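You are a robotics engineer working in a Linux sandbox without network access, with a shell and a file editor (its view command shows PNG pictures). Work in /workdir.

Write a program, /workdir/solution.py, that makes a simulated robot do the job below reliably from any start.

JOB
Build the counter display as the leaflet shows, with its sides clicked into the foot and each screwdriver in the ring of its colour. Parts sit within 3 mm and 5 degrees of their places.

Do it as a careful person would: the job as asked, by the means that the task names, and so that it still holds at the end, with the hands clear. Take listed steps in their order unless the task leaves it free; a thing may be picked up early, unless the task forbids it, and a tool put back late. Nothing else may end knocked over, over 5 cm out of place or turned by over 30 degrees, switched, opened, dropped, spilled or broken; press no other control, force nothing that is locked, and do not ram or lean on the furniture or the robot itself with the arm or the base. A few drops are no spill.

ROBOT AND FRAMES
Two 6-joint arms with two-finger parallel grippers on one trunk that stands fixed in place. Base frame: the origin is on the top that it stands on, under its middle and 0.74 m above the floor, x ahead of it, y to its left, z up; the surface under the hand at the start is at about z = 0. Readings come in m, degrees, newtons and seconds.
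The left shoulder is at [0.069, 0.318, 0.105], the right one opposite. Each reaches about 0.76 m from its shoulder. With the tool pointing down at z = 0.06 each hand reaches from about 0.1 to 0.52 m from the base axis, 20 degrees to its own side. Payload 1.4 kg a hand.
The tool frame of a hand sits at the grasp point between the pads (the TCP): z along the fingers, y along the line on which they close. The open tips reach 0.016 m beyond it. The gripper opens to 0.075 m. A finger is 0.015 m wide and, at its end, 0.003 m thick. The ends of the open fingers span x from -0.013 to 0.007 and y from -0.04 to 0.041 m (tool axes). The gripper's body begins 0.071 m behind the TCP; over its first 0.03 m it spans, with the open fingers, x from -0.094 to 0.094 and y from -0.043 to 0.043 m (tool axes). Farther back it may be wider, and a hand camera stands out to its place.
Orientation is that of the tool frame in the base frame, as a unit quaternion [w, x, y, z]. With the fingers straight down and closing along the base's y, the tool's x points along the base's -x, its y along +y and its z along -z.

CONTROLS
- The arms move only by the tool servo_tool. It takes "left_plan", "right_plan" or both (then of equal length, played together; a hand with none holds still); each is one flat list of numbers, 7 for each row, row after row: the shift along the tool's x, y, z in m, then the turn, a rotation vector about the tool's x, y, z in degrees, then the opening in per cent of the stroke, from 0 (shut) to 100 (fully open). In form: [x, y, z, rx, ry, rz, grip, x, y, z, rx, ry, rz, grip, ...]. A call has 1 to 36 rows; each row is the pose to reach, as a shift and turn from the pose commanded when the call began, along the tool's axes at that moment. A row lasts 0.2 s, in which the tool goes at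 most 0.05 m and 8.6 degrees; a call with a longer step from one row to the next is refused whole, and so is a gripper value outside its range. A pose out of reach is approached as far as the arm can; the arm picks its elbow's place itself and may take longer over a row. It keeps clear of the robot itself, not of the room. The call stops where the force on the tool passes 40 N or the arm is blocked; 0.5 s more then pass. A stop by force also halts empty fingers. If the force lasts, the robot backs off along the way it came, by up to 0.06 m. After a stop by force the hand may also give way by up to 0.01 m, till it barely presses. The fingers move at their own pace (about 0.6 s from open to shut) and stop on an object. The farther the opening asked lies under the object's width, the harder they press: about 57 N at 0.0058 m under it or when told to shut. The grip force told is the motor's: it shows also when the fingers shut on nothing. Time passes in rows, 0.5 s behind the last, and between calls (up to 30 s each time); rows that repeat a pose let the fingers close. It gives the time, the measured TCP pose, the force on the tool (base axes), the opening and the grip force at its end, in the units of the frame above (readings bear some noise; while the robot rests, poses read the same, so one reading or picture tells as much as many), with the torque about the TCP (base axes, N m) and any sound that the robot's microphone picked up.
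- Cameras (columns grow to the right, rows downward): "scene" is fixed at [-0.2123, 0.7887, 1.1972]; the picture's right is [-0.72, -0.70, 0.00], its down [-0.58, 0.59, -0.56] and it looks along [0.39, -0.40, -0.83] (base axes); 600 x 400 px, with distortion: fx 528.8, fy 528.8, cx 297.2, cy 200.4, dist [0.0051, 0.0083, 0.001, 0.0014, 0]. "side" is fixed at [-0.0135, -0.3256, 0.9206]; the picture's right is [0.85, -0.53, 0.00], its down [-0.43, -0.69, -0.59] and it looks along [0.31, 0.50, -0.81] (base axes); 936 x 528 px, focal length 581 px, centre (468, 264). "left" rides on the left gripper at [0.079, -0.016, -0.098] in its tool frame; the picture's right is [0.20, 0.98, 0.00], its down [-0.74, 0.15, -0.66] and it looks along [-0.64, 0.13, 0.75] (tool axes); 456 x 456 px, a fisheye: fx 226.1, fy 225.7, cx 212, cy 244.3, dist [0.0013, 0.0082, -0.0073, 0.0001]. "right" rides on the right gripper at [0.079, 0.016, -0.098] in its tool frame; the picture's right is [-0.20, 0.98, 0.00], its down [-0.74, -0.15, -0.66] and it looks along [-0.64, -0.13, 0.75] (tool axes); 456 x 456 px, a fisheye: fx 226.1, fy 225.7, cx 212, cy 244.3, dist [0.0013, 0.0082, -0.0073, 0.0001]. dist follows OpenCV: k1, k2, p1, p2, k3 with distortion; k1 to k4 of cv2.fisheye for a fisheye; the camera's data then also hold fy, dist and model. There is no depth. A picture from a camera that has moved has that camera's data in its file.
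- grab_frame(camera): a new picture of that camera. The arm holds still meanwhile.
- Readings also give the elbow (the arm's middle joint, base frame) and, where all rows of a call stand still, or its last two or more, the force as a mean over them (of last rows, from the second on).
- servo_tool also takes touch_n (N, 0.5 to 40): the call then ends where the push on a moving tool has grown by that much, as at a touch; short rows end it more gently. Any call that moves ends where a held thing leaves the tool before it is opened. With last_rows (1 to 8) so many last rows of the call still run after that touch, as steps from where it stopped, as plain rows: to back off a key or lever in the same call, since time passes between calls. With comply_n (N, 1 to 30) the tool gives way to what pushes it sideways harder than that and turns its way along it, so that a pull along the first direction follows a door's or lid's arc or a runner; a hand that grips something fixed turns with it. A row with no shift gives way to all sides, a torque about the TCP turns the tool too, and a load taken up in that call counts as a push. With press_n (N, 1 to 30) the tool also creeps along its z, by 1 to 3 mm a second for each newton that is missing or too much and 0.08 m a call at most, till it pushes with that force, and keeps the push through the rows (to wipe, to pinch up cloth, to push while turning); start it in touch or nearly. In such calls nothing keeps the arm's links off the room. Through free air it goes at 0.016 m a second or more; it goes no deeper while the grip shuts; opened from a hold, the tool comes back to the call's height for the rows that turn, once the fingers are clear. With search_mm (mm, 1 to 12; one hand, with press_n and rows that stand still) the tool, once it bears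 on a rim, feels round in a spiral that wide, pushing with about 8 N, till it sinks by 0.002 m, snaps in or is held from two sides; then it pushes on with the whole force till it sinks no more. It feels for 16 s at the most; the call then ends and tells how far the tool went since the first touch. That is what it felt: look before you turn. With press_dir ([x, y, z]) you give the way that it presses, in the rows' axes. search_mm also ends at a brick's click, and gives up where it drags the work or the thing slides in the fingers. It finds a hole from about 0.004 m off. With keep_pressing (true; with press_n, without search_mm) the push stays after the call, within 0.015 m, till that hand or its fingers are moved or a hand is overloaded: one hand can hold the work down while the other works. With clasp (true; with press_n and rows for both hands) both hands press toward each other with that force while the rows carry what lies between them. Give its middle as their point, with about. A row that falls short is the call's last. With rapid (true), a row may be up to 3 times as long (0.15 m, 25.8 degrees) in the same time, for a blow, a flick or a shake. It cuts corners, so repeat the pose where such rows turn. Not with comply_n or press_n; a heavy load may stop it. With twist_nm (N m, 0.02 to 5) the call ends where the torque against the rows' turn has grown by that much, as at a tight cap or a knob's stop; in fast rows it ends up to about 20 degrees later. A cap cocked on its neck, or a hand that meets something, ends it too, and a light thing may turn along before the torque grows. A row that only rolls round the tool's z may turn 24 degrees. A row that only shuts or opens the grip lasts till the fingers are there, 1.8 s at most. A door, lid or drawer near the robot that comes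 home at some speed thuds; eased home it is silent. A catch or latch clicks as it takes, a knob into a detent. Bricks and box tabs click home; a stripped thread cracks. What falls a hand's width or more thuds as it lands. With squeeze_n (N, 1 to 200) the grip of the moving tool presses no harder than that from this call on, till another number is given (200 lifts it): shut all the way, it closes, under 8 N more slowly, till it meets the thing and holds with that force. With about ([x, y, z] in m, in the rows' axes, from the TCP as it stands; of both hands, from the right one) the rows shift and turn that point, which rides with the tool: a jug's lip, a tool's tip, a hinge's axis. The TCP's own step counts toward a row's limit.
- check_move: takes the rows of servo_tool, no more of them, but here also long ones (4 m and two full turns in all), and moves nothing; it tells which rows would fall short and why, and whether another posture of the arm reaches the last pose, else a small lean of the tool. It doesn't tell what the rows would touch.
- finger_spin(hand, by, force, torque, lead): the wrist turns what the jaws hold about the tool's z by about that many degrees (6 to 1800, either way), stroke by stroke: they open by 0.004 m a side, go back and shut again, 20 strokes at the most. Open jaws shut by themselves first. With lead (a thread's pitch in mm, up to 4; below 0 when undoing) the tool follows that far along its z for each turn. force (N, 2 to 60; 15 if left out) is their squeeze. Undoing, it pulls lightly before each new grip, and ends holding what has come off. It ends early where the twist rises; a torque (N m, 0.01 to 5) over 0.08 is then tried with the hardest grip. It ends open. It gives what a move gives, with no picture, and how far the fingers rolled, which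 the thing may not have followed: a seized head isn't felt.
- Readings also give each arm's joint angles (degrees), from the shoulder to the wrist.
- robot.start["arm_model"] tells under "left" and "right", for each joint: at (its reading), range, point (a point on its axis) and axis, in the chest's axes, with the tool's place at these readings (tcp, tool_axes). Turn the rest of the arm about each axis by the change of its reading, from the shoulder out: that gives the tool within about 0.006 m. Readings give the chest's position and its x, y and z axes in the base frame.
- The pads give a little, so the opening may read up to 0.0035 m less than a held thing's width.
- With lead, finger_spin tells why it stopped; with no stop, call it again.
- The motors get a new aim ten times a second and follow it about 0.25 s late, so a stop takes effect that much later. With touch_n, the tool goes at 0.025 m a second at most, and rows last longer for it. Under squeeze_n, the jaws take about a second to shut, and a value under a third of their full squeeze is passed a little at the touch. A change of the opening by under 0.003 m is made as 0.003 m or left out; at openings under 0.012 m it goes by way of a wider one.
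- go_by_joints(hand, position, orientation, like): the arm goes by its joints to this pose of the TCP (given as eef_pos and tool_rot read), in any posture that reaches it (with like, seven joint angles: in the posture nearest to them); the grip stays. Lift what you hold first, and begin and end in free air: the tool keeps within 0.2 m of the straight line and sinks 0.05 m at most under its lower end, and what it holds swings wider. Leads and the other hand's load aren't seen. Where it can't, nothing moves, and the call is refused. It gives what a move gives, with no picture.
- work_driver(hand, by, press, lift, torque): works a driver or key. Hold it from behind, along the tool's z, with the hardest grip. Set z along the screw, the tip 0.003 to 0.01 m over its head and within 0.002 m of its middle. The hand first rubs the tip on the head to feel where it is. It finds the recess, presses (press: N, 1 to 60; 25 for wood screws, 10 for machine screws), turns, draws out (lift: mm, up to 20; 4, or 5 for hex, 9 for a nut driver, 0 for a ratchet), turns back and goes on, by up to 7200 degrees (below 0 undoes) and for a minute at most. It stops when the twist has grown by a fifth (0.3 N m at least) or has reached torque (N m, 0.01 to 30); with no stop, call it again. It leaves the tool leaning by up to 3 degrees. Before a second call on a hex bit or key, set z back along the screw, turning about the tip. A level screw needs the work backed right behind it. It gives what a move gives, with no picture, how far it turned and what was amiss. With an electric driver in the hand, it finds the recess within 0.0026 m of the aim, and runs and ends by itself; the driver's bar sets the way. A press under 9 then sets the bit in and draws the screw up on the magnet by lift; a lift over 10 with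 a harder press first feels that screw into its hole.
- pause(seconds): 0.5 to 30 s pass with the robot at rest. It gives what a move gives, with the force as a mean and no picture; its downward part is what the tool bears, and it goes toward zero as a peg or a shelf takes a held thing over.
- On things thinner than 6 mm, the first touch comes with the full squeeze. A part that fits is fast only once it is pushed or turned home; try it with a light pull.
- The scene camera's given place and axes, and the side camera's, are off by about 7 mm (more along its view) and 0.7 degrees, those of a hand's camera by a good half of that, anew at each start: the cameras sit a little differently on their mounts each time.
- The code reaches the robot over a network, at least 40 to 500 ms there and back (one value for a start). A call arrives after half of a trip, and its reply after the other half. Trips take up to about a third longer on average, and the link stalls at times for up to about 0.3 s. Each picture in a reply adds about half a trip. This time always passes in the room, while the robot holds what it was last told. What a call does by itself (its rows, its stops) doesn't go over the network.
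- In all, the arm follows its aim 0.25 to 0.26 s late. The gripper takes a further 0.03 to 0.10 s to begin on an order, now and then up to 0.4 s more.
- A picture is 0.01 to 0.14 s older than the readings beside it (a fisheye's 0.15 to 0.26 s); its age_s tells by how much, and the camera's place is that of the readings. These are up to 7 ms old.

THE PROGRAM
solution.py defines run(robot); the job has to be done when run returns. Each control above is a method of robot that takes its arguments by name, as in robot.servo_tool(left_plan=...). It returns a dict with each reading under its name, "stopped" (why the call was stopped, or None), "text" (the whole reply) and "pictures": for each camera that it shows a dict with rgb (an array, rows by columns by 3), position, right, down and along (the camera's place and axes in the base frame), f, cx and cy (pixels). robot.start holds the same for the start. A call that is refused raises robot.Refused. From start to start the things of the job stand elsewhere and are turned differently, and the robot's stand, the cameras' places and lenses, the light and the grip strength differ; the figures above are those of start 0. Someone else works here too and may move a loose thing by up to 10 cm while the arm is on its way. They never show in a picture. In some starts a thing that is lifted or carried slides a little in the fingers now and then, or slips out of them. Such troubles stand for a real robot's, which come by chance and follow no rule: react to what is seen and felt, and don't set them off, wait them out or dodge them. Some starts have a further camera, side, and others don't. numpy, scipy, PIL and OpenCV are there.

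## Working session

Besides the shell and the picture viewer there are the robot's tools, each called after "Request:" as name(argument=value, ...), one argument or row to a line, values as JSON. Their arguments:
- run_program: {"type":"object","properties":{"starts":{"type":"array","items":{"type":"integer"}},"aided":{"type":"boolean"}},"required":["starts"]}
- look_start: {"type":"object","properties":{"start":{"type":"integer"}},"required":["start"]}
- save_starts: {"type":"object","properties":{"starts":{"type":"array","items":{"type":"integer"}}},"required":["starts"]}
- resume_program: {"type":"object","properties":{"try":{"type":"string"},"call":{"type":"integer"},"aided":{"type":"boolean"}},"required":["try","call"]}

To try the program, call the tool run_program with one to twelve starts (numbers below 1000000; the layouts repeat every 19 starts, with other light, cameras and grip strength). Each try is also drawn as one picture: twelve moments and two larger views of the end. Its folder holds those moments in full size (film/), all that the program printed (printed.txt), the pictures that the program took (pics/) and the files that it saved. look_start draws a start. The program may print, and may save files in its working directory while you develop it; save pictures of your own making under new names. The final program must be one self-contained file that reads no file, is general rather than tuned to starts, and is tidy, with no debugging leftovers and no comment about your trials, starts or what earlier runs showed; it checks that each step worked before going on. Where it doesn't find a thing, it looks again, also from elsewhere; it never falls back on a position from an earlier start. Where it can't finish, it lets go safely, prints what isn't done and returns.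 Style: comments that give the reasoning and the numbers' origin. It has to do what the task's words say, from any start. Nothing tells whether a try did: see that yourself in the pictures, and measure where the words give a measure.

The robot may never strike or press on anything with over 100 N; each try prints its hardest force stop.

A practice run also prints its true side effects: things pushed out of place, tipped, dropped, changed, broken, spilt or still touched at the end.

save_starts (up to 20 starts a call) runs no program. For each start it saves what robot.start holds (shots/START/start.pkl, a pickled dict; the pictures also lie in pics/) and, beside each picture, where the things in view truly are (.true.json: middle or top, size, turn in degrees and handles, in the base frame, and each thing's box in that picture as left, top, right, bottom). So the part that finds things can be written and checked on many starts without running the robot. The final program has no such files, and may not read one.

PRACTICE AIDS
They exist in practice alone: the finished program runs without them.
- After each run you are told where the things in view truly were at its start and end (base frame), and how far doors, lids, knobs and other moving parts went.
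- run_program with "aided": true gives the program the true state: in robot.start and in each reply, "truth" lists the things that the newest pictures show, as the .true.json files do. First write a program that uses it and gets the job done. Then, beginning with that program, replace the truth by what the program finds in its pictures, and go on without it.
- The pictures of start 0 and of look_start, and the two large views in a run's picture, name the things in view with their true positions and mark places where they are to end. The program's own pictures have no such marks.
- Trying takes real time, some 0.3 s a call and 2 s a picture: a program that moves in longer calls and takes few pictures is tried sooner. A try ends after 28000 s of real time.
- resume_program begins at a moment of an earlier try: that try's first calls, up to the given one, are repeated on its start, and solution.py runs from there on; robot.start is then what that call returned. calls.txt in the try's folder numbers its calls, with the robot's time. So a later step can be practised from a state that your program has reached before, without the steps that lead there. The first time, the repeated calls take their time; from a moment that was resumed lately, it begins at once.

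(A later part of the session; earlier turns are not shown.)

```bash
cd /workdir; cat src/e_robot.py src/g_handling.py
```

```text
# ---------------------------------------------------------------------------------------------
# Moving and looking
# ---------------------------------------------------------------------------------------------

STROKE = 0.075
# Degrees that each joint gives per N m, measured by pressing: its motor's spring and its flex.
GIVE = np.array([0.72, 0.77, 0.87, 6.0, 6.3, 6.3])
PARK = {"left": np.array([70.0, -35, 105, 55, 0, 0]), "right": np.array([-45.0, -35, 105, 55, 0, 0])}
TABLE = (np.array([0.0, -0.65]), np.array([0.62, 0.9]))   # the part of the table that the arms reach
SURE = 1.35   # a mark from World.find that only the thing itself gets
# Postures that keep the hand over 0.24 m high. The second set is for what the first did not show.
SWEEPS = [{"left": [(10, -25, 95, 75, 0, 0), (-25, -15, 85, 80, -20, -45), (-60, -30, 100, 80, 15, 10),
                    (25, -5, 75, 80, 25, 50), (50, -40, 103, 82, -5, -10), (80, -30, 100, 80, -20, 20)],
           "right": [(5, -35, 100, 82, 0, 0), (35, -15, 85, 80, 20, 45), (65, -5, 75, 80, -20, -20)]},
          {"left": [(100, -10, 80, 80, 0, 60), (35, 5, 65, 80, 0, -60), (-10, -45, 104, 82, 0, 0),
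                    (-45, 5, 65, 80, 0, 60), (-70, -10, 80, 80, 0, -60)],
           "right": [(-20, -10, 80, 80, 0, -50), (25, -40, 103, 82, 0, 0), (50, 10, 60, 80, 0, 60)]}]


class Worker:
    def __init__(self, robot):
        self.robot, self.world = robot, World(robot.start)
        self.things, self.arms = self.world.things, self.world.arms
        self.grips = dict.fromkeys(HANDS, 100.0)
        self.sounds = ""
        for hand in HANDS:
            self.world.fit_fingers(self.world.picture(hand, robot.start["pictures"][hand]))

    def play(self, arm, reads, grip=None, slack=None):
        """Sends poses, given as they would be read in free air. arm.aim is that pose for the
        present command. A move with `slack` is a free one: it teaches how far the arm comes to rest
        off its command, and counts as held up where that changes by more than the way explains."""
        far, turned = gap(np.array([arm.aim, *reads[:-1]]), np.array(reads))
        way = np.maximum(far, 0.003 * turned).sum()
        if grip is not None:
            self.grips[arm.name] = float(np.clip(100 * grip / STROKE, 0, 100))
        for k in range(0, len(reads), 26):   # so few rows never turn by half a turn
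            steps = to_step(inverse(arm.aim) @ np.array(reads[k:k + 26]))
            rows = np.c_[steps[:, :3], np.degrees(steps[:, 3:]), np.full(len(steps), self.grips[arm.name])]
            try:
                reply = self.robot.servo_tool(**{arm.name + "_plan": rows.ravel().tolist()})
            except self.robot.Refused as refusal:
                raise Trouble(f"a move was refused: {refusal}") from None
            self.sounds += str(reply.get("heard", ""))
            for each in self.arms.values():
                each.note(reply)
            if reply["stopped"]:
                arm.aim = arm.read
                raise Trouble(f"the {arm.name} arm was stopped: {reply['stopped']}")
            arm.aim = reads[k + len(steps) - 1]
        if slack:
            if gap(arm.aim, arm.read)[0] > slack + min(0.15 * way, 0.02):
                raise Trouble(f"the {arm.name} arm was held up")
            # Each rest scatters by about 0.8 mm, so a short move is believed only by half.
            arm.aim = between(arm.aim, arm.read, min(1.0, 0.5 + way / 0.04))

    def line(self, arm, joints, pace=0.012):
        """Readings on the straight way to a posture. The last is repeated, as the arm follows late."""
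        goal = link_poses(arm.base, joints)[-1]
        far, turned = gap(arm.aim, goal)
        count = int(max(far, turned * 0.003) / pace) + 1
        return [*between(arm.aim, goal, np.arange(1, count + 1) / count), goal, goal]

    def posture(self, arm, tool):
        joints, room = arm.solve(tool)
        if room < -1 or not np.allclose(arm.links(joints)[-1], tool, atol=0.003):
            raise Trouble(f"out of the {arm.name} arm's reach")
        return joints

    def move(self, arm, tool, tolerance=0.003, pace=0.012):
        """Goes straight to a true pose, then works off what friction left over."""
        for _ in range(4):
            self.play(arm, self.line(arm, self.posture(arm, tool), pace), slack=max(2 * tolerance, 0.007))
            far, turned = gap(arm.place(), tool)
            if max(far, turned * 0.002) < tolerance:
                break

    def bear(self, arm, tool, force=0.0, pace=0.004):
        """Holds a true pose and bears down with a force. The joints are springs, so each is aimed
        beyond its place by its own share of the load; a plain downward aim would tip the wrist."""
        joints = self.posture(arm, tool)
        down = np.array([0, 0, -force])
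        torques = joint_axes(*arm.truth(joints)).T @ np.r_[down, np.cross(tool[:3, 3], down)]
        self.play(arm, self.line(arm, joints + GIVE * torques, pace))

    def held(self, arm):
        return next((thing for thing in self.world.known() if thing.parent is arm), None)

    def space(self, arm, **options):
        thing = self.held(arm)
        return Space(self.world, arm, arm.width, thing and (thing, thing.pose), **options)

    def travel(self, arm, joints):
        """Goes to a posture by a free way."""
        way, reads = self.space(arm).route(arm.read_joints, joints), []
        for a, b in zip(way, way[1:]):
            poses = link_poses(arm.base, np.linspace(a, b, 20))[-1]
            far, turned = gap(poses[:-1], poses[1:])
            count = int(19 * max(far.max() / 0.036, turned.max() / 6.5) * np.pi / 2) + 1
            shares = (1 - np.cos(np.pi * np.arange(1, count + 1) / count)) / 2   # eases in and out
            reads += list(link_poses(arm.base, a + np.outer(shares, b - a))[-1])
        self.play(arm, reads + reads[-1:] * 2, slack=0.01)

    def grip(self, arm, width):
        self.play(arm, [arm.aim] * 2, width)

    def snap(self, name):
        return self.world.picture(name, self.robot.grab_frame(camera=name)["pictures"][name])

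    def look(self, name, picture=None):
        """Fits a new picture. Gives the sights by thing; those that it doesn't bear out change nothing."""
        world, picture = self.world, picture or self.snap(name)
        things, doubted, aimed = world.known(), {}, False
        for thing in things:
            if thing.parent in self.arms.values():
                thing.loosen(spread(0.3, 0.3), inverse(thing.pose))
        while True:
            standing = [s.thing for s in world.sights(picture, things) if not s.thing.rides(picture.camera.parent)]
            if standing and (aimed or world.blur(picture, standing) > 4):
                world.aim(picture, standing)
            sights, cover = world.fit(picture, lambda: world.sights(picture, things), (10, 7, 5, 3, 2, 2))
            weak = [sight for sight in sights if sight.support < 0.45]
            if not weak:
                world.commit(cover)
                break
            world.trial = np.zeros(len(world.trial))
            if not aimed and len(weak) > 0.5 * len(sights):
                aimed = True
                continue
            doubted.update({sight.thing: sight for sight in weak})
            things = [thing for thing in things if thing not in doubted]
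        return picture, {**doubted, **{sight.thing: sight for sight in sights}}

    def rise(self, arm):
        """Straight up from the start, till the hand is above everything. That high, the wrist only
        reaches with the fingers tilted outward."""
        tool, yaw = arm.place(), turn(2, arm.read_joints[0])
        goal = shift(*tool[:2, 3], 0.29) @ yaw @ turn(1, -36) @ inverse(shift(*tool[:3, 3]) @ yaw) @ tool
        self.move(arm, goal, 0.02, pace=0.02)

    def discover(self, picture, sights, marks):
        """Looks in a picture for all that is not yet surely found. The parts lie round the foot."""
        foot, rest = self.things["foot"], self.things["rest"]
        for thing in self.things.values():
            if thing in sights and sights[thing].support < 0.3 and sights[thing].worth.sum() > 20:
                marks[thing] = 0
            if thing.name in IN_REST or (thing.name in DRIVERS and not picture.fisheye) or marks[thing] > SURE:
                continue
            if thing is foot:
                marks[thing] = self.world.find(picture, thing, *TABLE, marks[thing])
            elif foot.pose is not None and not any(other.parent is thing for other in self.things.values()):
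                middle = foot.place()[:2, 3]
                marks[thing] = self.world.find(picture, thing, np.maximum(TABLE[0], middle - 0.5),
                                               np.minimum(TABLE[1], middle + 0.5), marks[thing])
        if rest.pose is not None and self.things["sign"].pose is None and picture.fisheye:
            self.world.find_in_rest(picture)

    def survey(self):
        """Finds all parts. The sweeps, with the wrists turned this way and that, also show the arms' errors."""
        marks = dict.fromkeys(self.things.values(), 0)
        for hand, arm in self.arms.items():
            if arm.place()[2, 3] < 0.2:
                self.rise(arm)
            self.travel(arm, PARK[hand])
        for name in self.world.cameras:
            if name not in HANDS:
                self.discover(*self.look(name), marks)
        for sweeps in SWEEPS:
            for hand, arm in self.arms.items():
                for joints in sweeps[hand]:
                    self.travel(arm, np.array(joints, float))
                    picture = self.snap(hand)
                    self.world.fit_fingers(picture)
                    self.discover(*self.look(hand, picture), marks)
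                self.travel(arm, PARK[hand])
            missing = [thing.name for thing in self.things.values() if thing.pose is None]
            if not missing:
                break
        if set(missing) - {"leaflet"}:
            raise Trouble("not found: " + ", ".join(missing))
        across = [thing.place()[1, 3] for thing in self.world.known() if thing.name not in RINGS]
        self.world.breadth = (min(across), max(across))
# ---------------------------------------------------------------------------------------------
# Taking and placing parts
# ---------------------------------------------------------------------------------------------

SLIDE = spread((1.5, 0.2, 1.5), (0.4, 1.5, 0.4))   # in the tool's axes: a held thing slides along the pads
EMPTY = 0.002   # shut fingers read less than this; on the thinnest part they read 0.004 m


class Handler(Worker):
    def park(self, arm):
        if np.abs(arm.read_joints - PARK[arm.name]).max() > 5:
            self.travel(arm, PARK[arm.name])

    def other(self, arm):
        return next(each for each in self.arms.values() if each is not arm)

    def go(self, arm, tool):
        self.travel(arm, self.posture(arm, tool))

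    def watch(self, arm, *wanted):
        """Looks, and follows what has been moved on the table: the wanted things, or what they stand
        on, and whatever else is not where it was."""
        picture, sights = self.look(arm.name)
        roots = [thing.root() for thing in wanted]
        roots += [thing.root() for thing, sight in sights.items()
                  if sight.share > 0.4 and borne_out(sights.values(), thing.root()) < 0.55]
        moved = [root for root in dict.fromkeys(roots) if root.shape and root.name != "leaflet"
                 and self.world.find_near(picture, root, sights.values())]
        return self.look(arm.name, picture) if moved else (picture, sights)

    def examine(self, arm, thing, sigma, about=np.eye(4), doubt=0.7):
        """Looks at a thing that may be off by `sigma` and gives the sights. Where its support is
        under `doubt`, other poses are tried."""
        picture, sights = self.watch(arm)
        if thing in sights and sights[thing].support < doubt:
            self.world.refit(picture, thing, sigma, about)
            sights = self.look(arm.name, picture)[1]
        return sights.values()

    def inspect(self, arm, helper=None):
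        """Looks at a held thing, which may have slid in the pads, and at what lies round it. The
        hand's own camera sees the pads edge-on, so a helping hand's has the last word. Gives the
        sights of each picture."""
        thing = self.held(arm)
        if arm.width < EMPTY:
            raise Trouble(f"the {thing.name} is not in the hand")
        thing.loosen(SLIDE, inverse(thing.pose))
        return [self.examine(each, thing, 3 * SLIDE, inverse(thing.pose), doubt)
                for each, doubt in ((arm, 0.45), (helper, 0.7)) if each]

    def search(self, thing):
        """Looks for a missing thing with the fixed cameras and from above, first from the postures
        nearest to where it was."""
        last, mark = thing.lost[:3, 3], 0
        views = [(self.arms[hand], np.array(joints, float)) for sweeps in SWEEPS for hand in HANDS for joints in sweeps[hand]]

        def off_centre(view):
            eye = view[0].links(view[1])[-1] @ view[0].camera.pose
            local = carry(inverse(eye), last)
            return np.linalg.norm(local) * (2 - unit(local)[2]) ** 3

        for name in self.world.cameras:
            if name not in HANDS and thing.name not in DRIVERS:
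                mark = self.world.find(self.look(name)[0], thing, *TABLE, mark)
        for arm, joints in sorted(views, key=off_centre):
            if not self.held(arm) and self.space(arm, others=False).clearance(joints[None])[0] > TRAVEL_GAP:
                self.park(self.other(arm))
                self.travel(arm, joints)
                found = self.world.find(self.watch(arm)[0], thing, *TABLE, mark)
                if found > SURE or found == mark > 0:
                    return
                mark = found
        if thing.lost is not None:
            raise Trouble(f"the {thing.name} is nowhere to be seen")

    def reach(self, arm, thing, hold, holds):
        """Brings the open fingers round a thing, with a look at each stage. Gives up, with False,
        if the thing turns out to lie elsewhere."""
        planned = thing.place()

        def tool(back):
            return thing.place() @ hold @ shift(z=-back)

        self.grip(arm, holds.opening)
        far = holds.back + 0.05
        backs = [far, holds.back] if self.space(arm).rate(tool(far)[None], need=0.01)[0] > 0 else [holds.back] * 2
        self.go(arm, tool(backs[0]))
        thing.loosen(spread(1, 0.5))
        for back in backs[1:] + [0]:
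            sights = self.watch(arm, thing)[1]
            if thing not in sights or sights[thing].support < 0.45:
                if thing.parent is not self.other(arm):
                    thing.root().lose()
                raise Trouble(f"the {thing.name} is not where it was")
            moved, turned = gap(planned, thing.place())
            if moved > 0.015 or turned > 10:
                return False
            self.move(arm, tool(back), pace=0.008)
        self.look(arm.name)
        self.move(arm, tool(0), 0.0012)
        return True

    def clamp(self, arm, thing, hold):
        """Shuts the fingers. They centre the thing and turn it flat to their pads."""
        slip = to_step(inverse(arm.place()) @ thing.place() @ hold) * [1, 0, 1, 0, 1, 0]
        self.grip(arm, 0)
        if arm.width < EMPTY:
            raise Trouble(f"the fingers missed the {thing.name}")
        thing.reset(arm, from_step(slip) @ inverse(hold), np.zeros(6))
        thing.loosen(spread((0.5, 0.4, 0.5), (0.7, 0.5, 0.7)), inverse(thing.pose))

    def take(self, thing, planner):
        arm, hold = planner.pick()
        self.park(self.other(arm))
        if self.reach(arm, thing, hold, planner.holds):
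            self.clamp(arm, thing, hold)
            self.move(arm, up(planner.holds.lift) @ arm.place(), 0.004, pace=0.006)
            self.inspect(arm)

    def hand_over(self, thing, planner):
        giver, taker = thing.parent, self.other(thing.parent)
        joints, hold = planner.meeting(giver, taker)
        self.park(taker)
        self.travel(giver, joints)
        self.inspect(giver)
        if self.reach(taker, thing, hold, planner.holds):
            self.clamp(taker, thing, hold)
            self.grip(giver, planner.holds.opening)
            self.move(giver, giver.place() @ shift(z=-planner.holds.back - 0.02), 0.01)
            self.inspect(taker)
            self.park(giver)
        else:
            self.move(taker, taker.place() @ shift(z=-0.03), 0.01)

    def lay_down(self, thing, spot, holds):
        """Puts a held thing on the table or on the rest."""
        arm = thing.parent

        def tool(height):
            return up(height) @ spot @ inverse(thing.pose)

        self.go(arm, tool(holds.lift))
        self.inspect(arm)
        self.move(arm, tool(0.006), pace=0.006)
        self.bear(arm, tool(-0.001), pace=0.002)
        self.grip(arm, holds.opening)
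        stance, sigma = thing.shape.stances[0]
        thing.loosen(spread(1.5, 3))
        thing.settle(up(spot[2, 3] - stance[2, 3]) @ stance, sigma)
        self.move(arm, arm.place() @ shift(z=-holds.back), 0.005, pace=0.008)
        self.watch(arm, thing)

    def obtain(self, thing, goals, rise, ignore=()):
        """Gets a thing into a hand that can bring it to one of its goals, which a function gives, as
        they may move. Tells which."""
        for _ in range(8):
            for root in (self.things["foot"], thing.root()):
                if root.lost is not None:
                    self.search(root)
            planner = Planner(self.world, thing, goals(), rise, ignore)
            if thing.parent not in self.arms.values():
                self.take(thing, planner)
                continue
            ratings = planner.places(thing.parent, inverse(thing.pose)[None])[0]
            if ratings.max() > 0.05:
                return ratings.argmax()
            if thing.name in IN_REST:
                self.hand_over(thing, planner)
            else:
                self.lay_down(thing, planner.spot(), planner.holds)
        raise Trouble(f"found no hold that brings the {thing.name} to its place")

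    def recover(self):
        """After a trouble: notes what has left the hands, and draws them away from what they may touch."""
        for arm in self.arms.values():
            thing = self.held(arm)
            if thing and arm.width < EMPTY:
                thing.lose(fallen=True)
            if not self.held(arm) and self.grips[arm.name] == 0:
                self.grip(arm, arm.width + 0.012)
            rise, back = grid([0, 0.025, 0.05], [0] if self.held(arm) else [0, 0.04])
            ways = up(rise) @ arm.place() @ shift(z=-back)
            joints, room = arm.solve(ways)
            gaps = np.minimum(self.space(arm).clearance(joints), 0.015) - 0.01 * (rise + back)
            self.move(arm, ways[np.argmax(gaps + np.minimum(room, 0))], 0.012, pace=0.006)
```

```bash
cd /workdir; cat src/h_job.py
```

```text
# ---------------------------------------------------------------------------------------------
# The job
# ---------------------------------------------------------------------------------------------

class Seat:
    """Where a part goes. `goals` are its equally good final poses in the base part's axes, `points`
    those of its points that enter the openings, `entry` the height over the goal at which they meet
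    the rims, `play` the clearance there in x and y (m). It is let go `drop` over the goal, leaning by `lean`."""

    def __init__(self, part, base, goals, points, entry, play, drop=0.0, lean=0):
        self.part, self.base, self.goals = part, base, np.reshape(goals, (-1, 4, 4))
        self.points, self.entry, self.play = np.array(points, float), entry, np.array(play)
        self.drop, self.lean, self.goal = drop, turn(1, lean), self.goals[0]

    def offsets(self):
        """How far the entering points are off their final places, in the base part's axes."""
        return carry(inverse(self.base.place()) @ self.part.place(), self.points) - carry(self.goal, self.points)

    def tool(self, height, spot=(0, 0)):
        """The hand's pose that holds the part this high over its goal."""
        return self.base.place() @ shift(*spot, height) @ self.goal @ self.lean @ inverse(self.part.pose)


def seats(things):
    """The leaflet's steps 2 to 7, in its order."""
    foot, ends = things["foot"], [(0, -SIDE_Y * MM, 0), (0, SIDE_Y * MM, 0)]
    out = [Seat(things[name], foot, shift(0, y * MM, FOOT_TOP * MM), [(0, 0, -TAB_DEPTH * MM)], TAB_DEPTH * MM, (0.0025, 0.0005))
           for name, y in (("first side", SIDE_Y), ("second side", -SIDE_Y))]
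    # For the rear finger to clear the upper rail, the lower one leans forward. At 7 degrees its
    # slots take 6 mm of the tenons; it slides down the rest by itself.
    out += [Seat(things[name], foot, shift(x * MM, 0, (FOOT_TOP + z) * MM), ends, TENON_HEIGHT * MM, (0.0015, 0.0005), *way)
            for (name, (x, z)), way in zip(STEPS.items(), [(0.0, 0), (0.009, -7)])]
    out.append(Seat(things["sign"], foot, shift(FORK_X * MM, 0, (FOOT_TOP + FORK_BOTTOM) * MM) @ turn(2, np.array([0, 180])),
                    ends, (POST_TOP - FORK_BOTTOM) * MM, (0.0015, 0.01)))
    for name, colour in DRIVERS.items():
        rail, shaft = next(rail for rail in RINGS if colour in RINGS[rail]), things[name].shape.shaft
        goals = shift(0, RINGS[rail][colour] * MM, RAIL_TOP * MM) @ turn(2, np.arange(0, 360, 10))
        out.append(Seat(things[name], things[rail], goals, [(0, 0, -shaft)], shaft, (0.002, 0.002)))
    return out


class Builder(Handler):
    def face_front(self):
        """Finds the foot's front: pale lettering runs 60 mm either way from the middle of that face."""
        foot = self.things["foot"]
        y, z = grid(np.arange(-115, 116, 5.0), [10, 13, 16])
        face, middle, ends = np.c_[np.full(len(y), -66.0), y, z] * MM, np.abs(y) < 55, np.abs(y) > 75
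        views = [(*plan_view(self.world, arm, carry(pose, face[::8]), -pose[:3, 0]), arm, flip)
                 for arm in self.arms.values() for flip in (0, 180) for pose in [foot.place() @ turn(2, flip)]]
        for score, joints, arm, flip in sorted(views, key=lambda view: -view[0]):
            if score <= 0:
                break
            self.park(self.other(arm))
            self.travel(arm, joints)
            picture = self.watch(arm, foot)[0]
            eye, points = arm.camera.place(), carry(foot.place() @ turn(2, flip), face)
            pixels = picture.pixels(carry(inverse(eye), points))
            seen = picture.within(pixels) & ~hidden(eye[:3, 3], points, join(self.world.boxes(), self.world.arm_boxes()))
            green = sample(picture.rgb, pixels[None])[0, :, 1]   # purple has little of it
            if min((seen & middle).sum(), (seen & ends).sum()) > 12:
                paler = green[seen & middle].mean() / np.median(green[seen & ends])
                foot.turn_over(turn(2, flip if paler > 1.3 else flip + 180))
                return
        raise Trouble("the foot's front can't be seen")

    def set_foot(self):
        """Step 1. The arms can only build with the front toward them, so a foot that lies otherwise is turned."""
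        foot, rng = self.things["foot"], self.world.rng
        if abs(heading(foot.place()[:3, 0])) < 25:
            return
        steps = rng.normal(size=(3, 3000)) * [[0.025], [0.04], [8]]
        goals = shift(0.33 + steps[0], foot.place()[1, 3] + steps[1]) @ turn(2, steps[2])
        points = carry(goals, foot.shape.skin(0.015) * [1, 1, 0] + [0, 0, 0.013])
        room = Space(self.world, self.arms["left"], 0, ignore=[foot], others=False).distance(points, np.zeros(points.shape[1]))
        goals = goals[np.argsort(np.abs(steps[2]) / 2000 + np.abs(steps[0]) / 5 - room)[:30]]
        self.lay_down(foot, goals[self.obtain(foot, lambda: goals, foot_holds().lift)], foot_holds())

    def post(self, seat):
        """Sends the free hand to where its camera shows the held part and its openings, across the pads."""
        arm, helper = seat.part.parent, self.other(seat.part.parent)
        rims = carry(seat.base.place() @ up(seat.entry + MM) @ seat.goal, seat.points)
        points = np.vstack([carry(seat.part.place(), seat.part.shape.skin(0.1)), np.tile(rims, (6, 1))])
        across = arm.place()[:3, 1]
        facing = unit(across * np.sign(across @ (helper.base[:3, 3] - rims[0])) + [0, 0, 0.5])
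        later = [arm.solve(seat.tool(seat.drop) @ shift(z=-back))[0] for back in (0, 0.06)]
        score, joints = plan_view(self.world, helper, points, facing, [None, *later])
        if score > 0:
            self.travel(helper, joints)

    def sight_in(self, seat):
        """Measures the held part against its base with both hands' cameras."""
        arm, root, planned = seat.part.parent, seat.base.root(), seat.base.place()
        root.loosen(spread((0.5, 0.5, 0), (0, 0, 0.2)))
        if max(borne_out(sights, root) for sights in self.inspect(arm, self.other(arm))) < 0.5:
            root.lose()
            raise Trouble(f"the {root.name} is not where it was")
        moved, turned = gap(planned, seat.base.place())
        if moved > 0.012 or turned > 5:
            raise Trouble(f"the {root.name} has been moved")

    def engage(self, seat, depth=0.007):
        """Gets the part into its openings. The arm rests less exactly than their play, so it pecks:
        each miss rules out the place where it came down. Gives the place that let it in."""
        arm, above = seat.part.parent, seat.entry + 0.005
        spots = np.stack(grid(*[np.linspace(-0.004, 0.004, 33)] * 2), -1)
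        odds = 1 / (1 + (spots ** 2).sum(1) / 0.0012 ** 2) ** 2
        hits = 1 / (1 + (((spots[:, None] - spots) / (seat.play + 0.0003)) ** 4).sum(-1))
        for _ in range(14):
            spot = spots[(hits @ odds).argmax()]
            self.move(arm, seat.tool(above, spot), 0.002, pace=0.006)
            self.sight_in(seat)
            self.move(arm, seat.tool(above, spot), 0.001)
            where = seat.offsets().mean(0)[:2]
            self.bear(arm, seat.tool(seat.entry - depth, spot), pace=0.002)
            if seat.offsets()[:, 2].mean() < seat.entry - 0.2 * depth:
                arm.loosen(SLOP)   # a rim may bend the arm, which the readings don't tell
                self.sight_in(seat)
                if seat.offsets()[:, 2].max() < seat.entry - 0.4 * depth:
                    return seat.offsets().mean(0)[:2] * (seat.play < 0.005)
            odds *= 1 - 0.7 * hits[np.linalg.norm(spots - where, axis=1).argmin()]
            self.bear(arm, seat.tool(above, spot))
        raise Trouble(f"the {seat.part.name} does not go in")

    def sink(self, seat, spot):
        """Lowers a part that is in its openings, in stages, so that a jam is felt before it builds up force."""
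        arm = seat.part.parent
        for height in [*np.arange(seat.entry - 0.018, 0.008, -0.028), seat.drop]:
            self.bear(arm, seat.tool(height, spot), pace=0.005)
            if seat.offsets()[:, 2].min() > height + 0.008:
                self.bear(arm, seat.tool(seat.entry + 0.008, spot))
                raise Trouble(f"the {seat.part.name} jams")

    def click(self, seat, spot):
        """Pushes a side home, harder and harder till its catch is heard."""
        arm = seat.part.parent
        for force in range(5, 35, 5):
            self.bear(arm, seat.tool(0, spot), force)
            if "snap" in self.sounds or "click" in self.sounds:
                self.bear(arm, seat.tool(0, spot))
                return
        self.bear(arm, seat.tool(seat.entry + 0.008, spot))
        raise Trouble(f"the {seat.part.name} did not click")

    def centre(self, seat, spot):
        """The sign has no stop along its forks, so it is slid to the middle just over their ground."""
        for _ in range(4):
            self.move(seat.part.parent, seat.tool(0.005, spot), 0.0015, pace=0.005)
            self.sight_in(seat)
            if abs(seat.offsets()[:, 1].mean()) < 0.0008:
                return

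    def press(self, seat, arm, hold):
        """Pushes a rail that hangs on its tenons down, with the shut fingers about as they held it."""
        def tool(height):
            return seat.base.place() @ seat.goal @ shift(-0.004, 0, height + RAIL_TOP * MM) @ seat.lean @ tips

        tips = up(TIP_REACH * hold[2, 2] * -1 - hold[2, 3]) @ hold
        self.move(arm, tool(0.025))
        self.grip(arm, 0)
        self.bear(arm, tool(0), 8)
        self.bear(arm, tool(0.025))
        self.grip(arm, 0.04)

    def confirm(self, seat):
        """Looks with both hands' cameras at a part that has been let go."""
        part = seat.part
        part.reset(seat.base, seat.goal, spread((2, 4, 4), 2))
        if max(borne_out(self.examine(arm, part, spread((3, 3, 7), 3)), part) for arm in self.arms.values()) < 0.45:
            part.lose(fallen=True)
            raise Trouble(f"the {part.name} is not in its place")

    def install(self, seat):
        part, holds, rise = seat.part, holds_for(seat.part), seat.entry + 0.015
        upper = [self.things["three-hole rail"]] if seat.drop else []
        seat.goal = seat.goals[self.obtain(part, lambda: seat.base.place() @ up(seat.drop) @ seat.goals @ seat.lean,
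                                           rise - seat.drop, upper)]
        arm, self.sounds = part.parent, ""
        self.park(self.other(arm))
        self.go(arm, seat.tool(rise + 0.005))
        self.post(seat)
        self.sight_in(seat)
        spot = self.engage(seat)
        if part.name == "sign":
            self.centre(seat, spot)
        self.sink(seat, spot)
        if "side" in part.name:
            self.click(seat, spot)
        hold = inverse(part.pose)
        self.grip(arm, arm.width + (0.005 if seat.drop else 0.014))
        part.reset(seat.base, seat.goal, spread(1, 1))
        self.move(arm, arm.place() @ shift(z=-holds.back), 0.005, pace=0.008)
        self.confirm(seat)
        if part.name in RINGS and seat.offsets()[:, 2].max() > 0.002:
            self.press(seat, arm, hold)
            self.confirm(seat)
        # A clicked side or a hanging driver can't be partly in place.
        if part.name in (*RINGS, "sign") and np.abs(seat.offsets()).max() > 0.0025:
            raise Trouble(f"the {part.name} sits {np.abs(seat.offsets()).max() / MM:.1f} mm off its place")

    def insist(self, step, *arguments):
        """Does a step, and begins it anew from wherever things are if something goes wrong."""
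        for attempt in range(6):
            try:
                if attempt:
                    self.recover()
                return step(*arguments)
            except Trouble as trouble:
                if attempt == 5:
                    raise
                print(f"Trying again, as {trouble}.")

    def build(self):
        self.insist(self.survey)
        self.insist(self.face_front)
        self.insist(self.set_foot)
        for seat in seats(self.things):
            self.insist(self.install, seat)
        for arm in self.arms.values():
            self.park(arm)


def run(robot):
    try:
        Builder(robot).build()
    except Trouble as trouble:
        print(f"Stopped, as {trouble}.")
```

```bash
cd /workdir; cat src/f_grasps.py src/d_planner.py
```

```text
# ---------------------------------------------------------------------------------------------
# Ways to hold each part, and the choice among them
# ---------------------------------------------------------------------------------------------

TIP_REACH, TIP_FRONT = 0.016, 0.007   # the fingers' ends in the tool's z and x
GOOD = 0.35   # a rating (see Space.rate) that leaves room for the errors of a real grip


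class Holds:
    """Tool poses in a thing's axes, each with a cost. `width` is the thing's between the pads,
    `opening` the fingers' on the way in, `lift` how far up it is free, `back` how far the hand
    draws back till the fingers are clear of it."""

    def __init__(self, poses, costs, width, opening, lift, back):
        self.poses, self.costs = poses, costs
        self.width, self.opening, self.lift, self.back = width, opening, lift, back


def tilted(degrees):
    """Fingers down, then tilted toward +x; the camera is on the side of -x."""
    return turn(1, -degrees) @ DOWN


def tip_depth(tilt):
    """How far the fingers' ends lie under the TCP."""
    return TIP_REACH * np.cos(np.radians(tilt)) + TIP_FRONT * np.abs(np.sin(np.radians(tilt)))


def foot_holds():
    """By the 15 mm wall between a slot and the end, with one finger 17 mm deep in the slot."""
    end, way, tilt = grid([-1, 1], [0, 180], [-20, -10, 0, 10, 20])
    return Holds(shift(0, end * 0.1225, 0.025) @ turn(2, way) @ tilted(tilt), np.abs(tilt) / 100, 0.015, 0.02, 0.05, 0.03)


def side_holds():
    """By the upper step, right over the tab, so that the push for the click goes straight."""
    x, z, tilt = grid([-0.005, 0.003, 0.012, 0.02], [0.08, 0.088, 0.096], np.arange(10, 56, 5))
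    costs = np.abs(tilt - 30) / 60 + np.abs(x) * 10 + (z > 0.09) * 0.15
    return Holds(shift(x, 0, z) @ tilted(tilt), costs, 0.009, 0.032, 0.03, 0.04)


def rail_holds(lower):
    """Across its width, with the tips just over the table. The lower rail ends 10 mm before the upper
    one, where a finger is 12 to 18 mm thick: it is taken less deep, with the fingers' thick backs raised."""
    y, way, tilt = grid(np.arange(-0.075, 0.076, 0.015), [-90, 90], [-5, 5, 15, 25] if lower else np.arange(-30, 41, 10))
    # Gripped a little toward the camera's far end, both slots are in the picture.
    costs = np.abs(y + 0.015 * np.sign(way)) * 8 + np.abs(tilt) / (40 if lower else 100)
    poses = shift(0, y, (0.006 if lower else 0.003) + tip_depth(tilt)) @ turn(2, way) @ tilted(tilt)
    return Holds(poses, costs, 0.04, 0.058, 0.025, 0.025)


def sign_holds():
    """By its upper edge or its ends. Off the middle, its weight twists it in the pads."""
    y, z, way, tilt = grid(np.arange(-0.11, 0.111, 0.02), [0.058, 0.078, 0.098], [-90, 90], np.arange(-30, 101, 10))
    # The fingers reach at most 45 mm in over an edge, and don't lie along one.
    along = np.sign(way) * np.sin(np.radians(tilt))
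    depth = np.minimum((0.11 - z) / np.maximum(np.cos(np.radians(tilt)), 1e-3), (0.13 + y * np.sign(along)) / (np.abs(along) + 1e-3))
    keep = (depth < 0.045) & ((z < 0.09) | (np.abs(tilt) < 75))
    return Holds((shift(0, y, z) @ turn(2, way) @ tilted(tilt))[keep], np.abs(y[keep]) * 3, 0.005, 0.032, 0.042, 0.06)


def driver_holds(shape):
    """By the handle's thick part, across the corners that stand out as it lies. Beside something
    tall the hand also leans sideways."""
    along, way, tilt, lean = grid([0.034] if shape.butt < 0.08 else [0.058, 0.074], [0, 180],
                                  [-33, -20, -10, 0, 10, 20, 27, 33], [0, -13, 13])
    height = 0.002 + tip_depth(tilt) * np.cos(np.radians(lean)) + 0.024 * np.abs(np.sin(np.radians(lean)))
    lying = shift(-along, 0, 0.0125) @ turn(0, lean) @ up(height - 0.0125) @ turn(1, -tilt) @ turn(2, way) @ DOWN
    # The fingers should point toward the tip: then the hand slopes down when the driver is upright.
    costs = np.abs(tilt - 23) / 100 + np.abs(along - 0.6 * shape.butt) * 5 + np.abs(lean) / 25
    return Holds(inverse(shape.stances[0][0]) @ lying, costs, 0.027, 0.044, 0.03, 0.035)


def holds_for(thing):
    if thing.name in DRIVERS:
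        return driver_holds(thing.shape)
    if thing.name in RINGS:
        return rail_holds(thing.name == "two-hole rail")
    return {"foot": foot_holds, "sign": sign_holds}.get(thing.name, side_holds)()


def up(height):
    return shift(z=height)


def worth(*ratings):
    """Ratings of the stages of one plan as one number: mostly the worst counts."""
    least = np.minimum.reduce(np.broadcast_arrays(*ratings))
    return np.where(least > 0, least + sum(ratings) / (2 * len(ratings)), -np.inf)


class Planner:
    """Rates the ways to bring one thing to one of its goals (true poses), coming down from `rise`
    over it. Where no hold serves from end to end, a panel changes hands, and a rail or a driver is
    laid down on the way and taken anew."""

    def __init__(self, world, thing, goals, rise, ignore=()):
        self.world, self.thing, self.holds = world, thing, holds_for(thing)
        self.goals, self.rise, self.ignore = goals, rise, [thing, *ignore]
        self.arms = list(world.arms.values())
        self.fits = self.clear_of_itself()
        # By arm and hold: how it would do at the best of the goals.
        self.wanted = np.array([np.minimum(self.places(arm, self.holds.poses).max(1), self.fits) for arm in self.arms])

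    def space(self, arm, width, **options):
        return Space(self.world, arm, width, others=False, **{"ignore": [self.thing], **options})

    def places(self, arm, holds):
        """Ratings by hold and goal."""
        tools = (self.goals @ holds[:, None]).reshape(-1, 4, 4)
        space = self.space(arm, self.holds.width + 0.008, ignore=self.ignore)
        return space.rate(up(self.rise) @ tools, tools, up(self.rise / 2) @ tools,
                          tools @ shift(z=-self.holds.back)).reshape(len(holds), -1)

    def picks(self, arm, places, holds):
        """Ratings for taking the thing up or laying it down, by hold and place."""
        tools = (places @ holds[:, None]).reshape(-1, 4, 4)
        return self.space(arm, self.holds.opening).rate(
            tools, tools @ shift(z=-self.holds.back), up(self.holds.lift) @ tools, need=0.001).reshape(len(holds), -1)

    def clear_of_itself(self):
        """Ratings of the room between the hand's body and the thing, by hold."""
        spheres = self.space(self.arms[0], self.holds.opening).spheres[-1]
        spheres, boxes = spheres[spheres[:, 2] < -0.07], self.thing.shape.boxes
        points = carry(self.holds.poses, spheres[:, :3])[:, :, None] - boxes[:, 0]
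        return np.minimum(((box_distance(points, boxes[:, 1]).min(2) - spheres[:, 3]).min(1) - 0.002) / 0.008, 1)

    def pick(self):
        """The arm and hold to take the thing with."""
        holds = self.holds
        picks = np.array([np.minimum(self.picks(arm, self.thing.place(), holds.poses)[:, 0], self.fits) for arm in self.arms])
        scores = worth(picks, self.wanted) - holds.costs
        if np.minimum(picks, self.wanted).flat[scores.argmax()] < GOOD:
            onward = self.relayed() if self.thing.name in IN_REST else self.set_aside(picks)
            scores = np.maximum(scores, worth(picks, onward) - holds.costs - 0.6)
        if not np.isfinite(scores.max()):
            raise Trouble(f"no hand can take the {self.thing.name} where it is")
        arm, hold = np.unravel_index(scores.argmax(), scores.shape)
        return self.arms[arm], holds.poses[hold]

    def set_aside(self, picks):
        """Ratings by arm and hold for laying the thing on a better spot."""
        spots, ratings = self.spots()
        onward = np.zeros(picks.shape)
        for k, arm in enumerate(self.arms):
            best = np.argsort(self.holds.costs - 2 * picks[k])[:20]
            onward[k, best] = np.minimum(self.picks(arm, spots, self.holds.poses[best]), ratings).max(1, initial=0)
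        return onward

    def spots(self):
        """Free places on the table and on the rest, each rated by how well the thing could go on from there."""
        world, thing, holds, rng, count = self.world, self.thing, self.holds, self.world.rng, 1200
        stance, skin = thing.shape.stances[0][0], thing.shape.skin(0.02)
        level = np.concatenate([
            shift(rng.uniform(0.1, 0.48, count), rng.uniform(*world.breadth, count)) @ turn(2, rng.uniform(-180, 180, count)),
            world.things["rest"].place() @ shift(rng.uniform(-0.06, 0.06, 60), rng.uniform(-0.03, 0.06, 60), REST_TOP * MM)
            @ turn(2, rng.choice([0, 180], 60) + rng.uniform(-20, 20, 60))])
        points = carry(level @ stance, skin)
        points[..., 2] = level[:, None, 2, 3] + 0.013   # just clear of what it lies on
        spots = (level @ stance)[self.space(self.arms[0], 0).distance(points, np.zeros(len(skin))) > 0.012][-250:]
        ratings = np.zeros(len(spots))
        for arm, wanted in zip(self.arms, self.wanted):
            best = np.argsort(holds.costs - wanted)[:12]
            picks = np.minimum(self.picks(arm, spots, holds.poses[best]), wanted[best, None])
            ratings = np.maximum(ratings, (picks * (1 - 0.5 * holds.costs[best, None])).max(0))
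        order = np.argsort(-ratings)[:100]
        return spots[order], ratings[order]

    def spot(self):
        """Where the hand that holds the thing should lay it down."""
        spots, ratings = self.spots()
        # If the thing has slid deeper between the fingers, it drops the last millimetres.
        scores = worth(self.picks(self.thing.parent, up(0.005) @ spots, inverse(self.thing.pose)[None])[0],
                       np.maximum(ratings, 0.01))
        if not len(spots) or not np.isfinite(scores.max()):
            raise Trouble(f"no place to lay the {self.thing.name} down")
        return spots[scores.argmax()]

    def relayed(self):
        """Ratings by arm and hold for bringing the thing to a goal through one or two changes of hand."""
        holds = self.holds
        apart = np.minimum(hands_apart(holds.poses, holds.poses), self.fits) * (1 - 0.5 * holds.costs)
        once = np.minimum(apart, self.wanted[::-1, None]).max(2)
        return np.maximum(once, 0.6 * np.minimum(apart, once[::-1, None]).max(2))

    def meeting(self, giver, taker):
        """The posture in which one hand should hold the thing out, and the other's hold."""
        world, holds, k = self.world, self.holds, self.arms.index(taker)
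        given = inverse(self.thing.pose)
        onward = np.maximum(self.wanted[k], 0.6 * self.relayed()[k])
        scores = worth(onward, self.fits, hands_apart(given[None], holds.poses)[0]) - holds.costs
        centre = np.array([0.32, 0, 0.28])
        postures = postures_toward(giver, centre, 40000)
        poses = giver.links(postures)[-1] @ self.thing.pose
        middles = carry(poses, self.thing.shape.boxes[:, 0].mean(0))
        keep = np.flatnonzero((np.abs(middles - centre) < [0.12, 0.18, 0.12]).all(1))[:1500]
        stages = [poses[keep] @ given @ shift(z=-back) for back in (0, holds.back)]
        keep = keep[self.space(giver, holds.opening, load=(self.thing, self.thing.pose)).rate(*stages, need=0.02) > 0.8]
        for hold in holds.poses[np.argsort(-scores)[:min(30, np.isfinite(scores).sum())]]:
            stages = [poses[keep] @ hold @ shift(z=-back) for back in (0, holds.back + 0.02)]
            rated = self.space(taker, holds.opening).rate(*stages, need=0.02)
            for j in np.argsort(-rated)[:min(6, (rated > 0.8).sum())]:
                space = Space(world, taker, holds.opening, other_joints=postures[keep[j]], ignore=[self.thing])
                if space.rate(*(stage[[j]] for stage in stages), need=0.008)[0] > 0.5:
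                    return postures[keep[j]], hold
        raise Trouble(f"no way to hand the {self.thing.name} over")


def hands_apart(first, second):
    """Ratings of the room between two hands on one panel, for each pair of holds."""
    x, z, radii = np.array([(-2, 4, 15), (-15, -22, 24), (-30, -48, 36), (-72, -72, 28), (-15, -80, 26),
                            (-44, -120, 33), (-44, -166, 38), (30, -126, 15), (79, -105, 30)]).T * MM
    centres = np.c_[x, 0 * x, z]
    points = carry(second, centres).astype(np.float32)
    gaps = [(np.linalg.norm(points[:, :, None] - own, axis=-1) - radii - radii[:, None]).min((1, 2))
            for own in carry(first, centres).astype(np.float32)]
    # The wrists can't turn far enough for hands that point right at each other.
    facing = np.degrees(np.arccos(np.clip(first[:, :3, 2] @ second[:, :3, 2].T, -1, 1)))
    return np.minimum(np.minimum((np.array(gaps) - 0.015) / 0.025, (135 - facing) / 25), 1)


def postures_toward(arm, point, count):
    """Random postures, clear of the joints' limits, that reach roughly toward a point."""
    joints = arm.world.rng.uniform([-55, -40, 30, -40, -60, -100], [55, 70, 140, 80, 60, 100], (count, 6))
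    joints[:, 0] += heading(point - arm.base[:3, 3])
    return joints[joint_room(joints) > 6]


def plan_view(world, arm, points, facing, others=(None,)):
    """A posture from which the hand's camera shows the points from near by, as nearly against the
    direction `facing` as it can, and clear of these postures of the other arm. Gives a score, too."""
    spaces = [Space(world, arm, arm.width, other_joints=joints, berth=0.01) for joints in others]
    room = join(*(other.boxes() for other in world.arms.values() if other is not arm), world.boxes())
    joints, views = postures_toward(arm, points.mean(0), 20000), [(0, arm.read_joints)]
    for scatter in (8, 4, 0):
        eyes = arm.links(joints)[-1] @ arm.camera.pose
        local = carry(inverse(eyes), points)
        distance = np.linalg.norm(local, axis=-1)
        square = np.clip(unit(eyes[:, :3, 3] - points.mean(0)) @ facing, 0, 0.9)
        scores = square ** 2 / np.maximum(distance.mean(1), 0.2) * ((local[..., 2] / distance).min(1) > 0.68)
        best = np.argsort(-scores * (joint_room(joints) > 6))[:800]
        for space in spaces:
            best = best[space.clearance(joints[best]) > FAR - MM]
        views += [(scores[k] * (1 - hidden(eyes[k, :3, 3], points, join(room, arm.boxes(joints[k]))).mean()) ** 2, joints[k])
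                  for k in best[:120]]
        views.sort(key=lambda view: -view[0])
        joints = np.repeat([view[1] for view in views[:10]], 200, 0)
        joints = joints + scatter * world.rng.normal(size=joints.shape)
    return views[0]
# ---------------------------------------------------------------------------------------------
# Keeping clear of the room
# ---------------------------------------------------------------------------------------------

FAR = 0.03            # clearances beyond this don't matter
TRAVEL_GAP = 0.02     # the arm trails its aim and cuts corners by a centimetre or so
JOINT_REACH = np.array([0.35, 0.4, 0.35, 0.25, 0.17, 0.1]) * np.pi / 180   # m that the hand sweeps per degree


def fixtures(world):
    """Boxes round the trunk, and over the neighbouring work, which is not looked at: its parts are
    under 80 mm high and its leaflets stand in line with ours."""
    room = Shape()
    room.box((-400, -55, 0), (50, 55, 900))
    room.box((700, -1500, 0), (900, 1500, 900))
    for y in (-300, 300):
        room.box((15, y - 45, 0), (105, y + 45, 140))
    for near, far, height in ((world.breadth[0] / MM - 100, -1500, 80), (world.breadth[1] / MM + 130, 1500, 40)):
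        room.box((130, near, 0), (700, far, height))
        room.box((540, near, 0), (700, far, 280))
    return gather([(np.eye(4), room.boxes, 0)])


class Space:
    """The free room for one arm with the given opening. `load` is a thing and its pose in the hand.
    The other arm counts as it stands or at `other_joints`, and `berth` wider."""

    def __init__(self, world, arm, width, load=None, ignore=(), others=True, other_joints=None, berth=0.0):
        self.world, self.arm = world, arm
        self.spheres = arm_spheres(width)
        camera = arm.camera.pose @ shift(z=-0.012)
        self.spheres[-1] = np.vstack([self.spheres[-1], [*camera[:3, 3], 0.022]])
        if load:
            skin = carry(load[1], load[0].shape.skin())   # it may have turned in the pads by 3 degrees
            self.spheres[-1] = np.vstack([self.spheres[-1], np.c_[skin, 0.05 * np.linalg.norm(skin, axis=1)]])
        boxes = [fixtures(world), *(gather([(t.place(), t.shape.boxes, 0)]) for t in world.known()
                                    if not t.rides(arm) and t not in ignore)]
        for other in world.arms.values():
            if other is not arm and others:
                joints = other.read_joints if other_joints is None else other_joints
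                lens = other.links(joints)[-1] @ other.camera.pose @ shift(z=-0.012)
                poses, half = join(other.boxes(joints), (lens[None], np.full((1, 3), 0.025)))
                boxes.append((poses, half + berth))
        self.poses, self.half = join(*boxes)
        self.local = inverse(self.poses)
        self.bounds = (np.abs(self.poses[:, :3, :3]) @ self.half[..., None])[..., 0] + FAR

    def clearance(self, joints, low=False):
        """The least distance to anything for each posture of a stack. A low hand may skim the table."""
        links = self.arm.links(joints)
        parts = [carry(pose, spheres[:, :3]) for pose, spheres in zip(links[1:], self.spheres)]
        points, radii = np.concatenate(parts, 1), np.concatenate(self.spheres)[:, 3]
        out = np.minimum((points[..., 2] - radii).min(1) * (20 if low else 1), FAR)
        for link, middle, half in ((links[1], (0, 0, 0.13), (0.035, 0.04, 0.15)), (links[2], (0.09, 0, 0.05), (0.11, 0.03, 0.04))):
            own = box_distance(carry(inverse(link), parts[-1]) - middle, np.array(half)) - self.spheres[-1][:, 3]
            out = np.minimum(out, own.min(1))
        return np.minimum(out, self.distance(points, radii))

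    def distance(self, points, radii):
        """The least distance to the room's boxes for each set of spheres in a stack."""
        out = np.full(len(points), FAR)
        least, most = (points - radii[:, None]).min(1), (points + radii[:, None]).max(1)
        middles = self.poses[:, None, :3, 3]
        near = ((least < middles + self.bounds[:, None]) & (most > middles - self.bounds[:, None])).all(-1)
        for k in np.flatnonzero(near.any(1)):
            distance = box_distance(carry(self.local[k], points[near[k]]), self.half[k]) - radii
            out[near[k]] = np.minimum(out[near[k]], distance.min(1))
        return out

    def rate(self, *stages, need=0.003):
        """How safely the hand can take true poses: up to 1, and under 0 where it can't. Each stage
        is a stack, and the worst stage counts."""
        out = np.ones(len(stages[0]))
        for tools in stages:
            for part in np.array_split(np.flatnonzero(out > 0), len(out) // 400 + 1):
                if len(part):
                    joints, room = self.arm.solve(tools[part])
                    out[part] = np.minimum(out[part], (room - 2) / 10)
                    joints, part = joints[out[part] > 0], part[out[part] > 0]
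                if len(part):
                    out[part] = np.minimum(out[part], (self.clearance(joints, low=True) - need) / 0.008)
        return out

    def route(self, start, goal):
        """Postures from start to goal with free straight joint moves between them. Two trees of
        such moves grow from the ends till they meet; then the way is pulled taut."""
        ends, rng = np.array([start, goal]), self.world.rng
        gaps, room, gain = self.clearance(ends), min(joint_room(ends).min() - 1, 3), 0.12

        def length(steps):
            return np.linalg.norm(steps * JOINT_REACH, axis=-1)

        def advance(a, b):
            """The postures from a toward b, as far as they are free, and whether that is all the way.
            Near its ends, a way only has to gain room step by step."""
            line = np.linspace(a, b, int(length(b - a) / 0.012) + 2)[1:]
            wanted = np.minimum((gaps - 0.002 + gain * length(line[:, None] - ends)).min(1), TRAVEL_GAP)
            free = np.logical_and.accumulate((self.clearance(line) > wanted) & (joint_room(line) > room))
            return line[free], free[-1]

        def grow(tree, target):
            """Each tree holds its postures, and for each the way to it from the root."""
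            nodes, ways = tree
            near = length(np.array(nodes) - target).argmin()
            line, reached = advance(nodes[near], target)
            for node in line[::-1][::5][::-1]:
                nodes.append(node)
                ways.append([*ways[near], node])
            return reached

        trees = [([end], [[end]]) for end in ends]
        for k in range(4000):
            gain = 0.12 if k < 1000 else 0.04
            own, other = trees[k % 2], trees[1 - k % 2]
            if k:
                about = own[0][rng.integers(len(own[0]))] if rng.uniform() < 0.5 else start + rng.uniform() * (goal - start)
                grow(own, about + rng.normal(size=6) * rng.choice([0.3, 1, 1.6]) * [20, 20, 20, 25, 25, 35])
            if grow(other, own[0][-1]):
                way = trees[0][1][-1] + trees[1][1][-1][-2::-1]
                break
        else:
            raise Trouble(f"no free way for the {self.arm.name} arm")
        for _ in range(100 * (len(way) > 2)):
            i, j = np.sort(rng.choice(len(way) - 1, 2, replace=False)) if len(way) > 2 else (0, 0)
            a, b = (way[n] + rng.choice([out, rng.uniform()]) * (way[n + 1] - way[n]) for n, out in ((i, 0), (j, 1)))
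            shorter = [*way[:i + 1], a, b, *way[j + 1:]]
            shorter = [shorter[0], *(q for p, q in zip(shorter, shorter[1:]) if length(q - p) > 1e-9)]
            # Each corner costs a stop, which is worth about 50 mm of way.
            if (length(np.diff(shorter, axis=0)) + 0.05).sum() < (length(np.diff(way, axis=0)) + 0.05).sum() and advance(a, b)[1]:
                way = shorter
        return way
```

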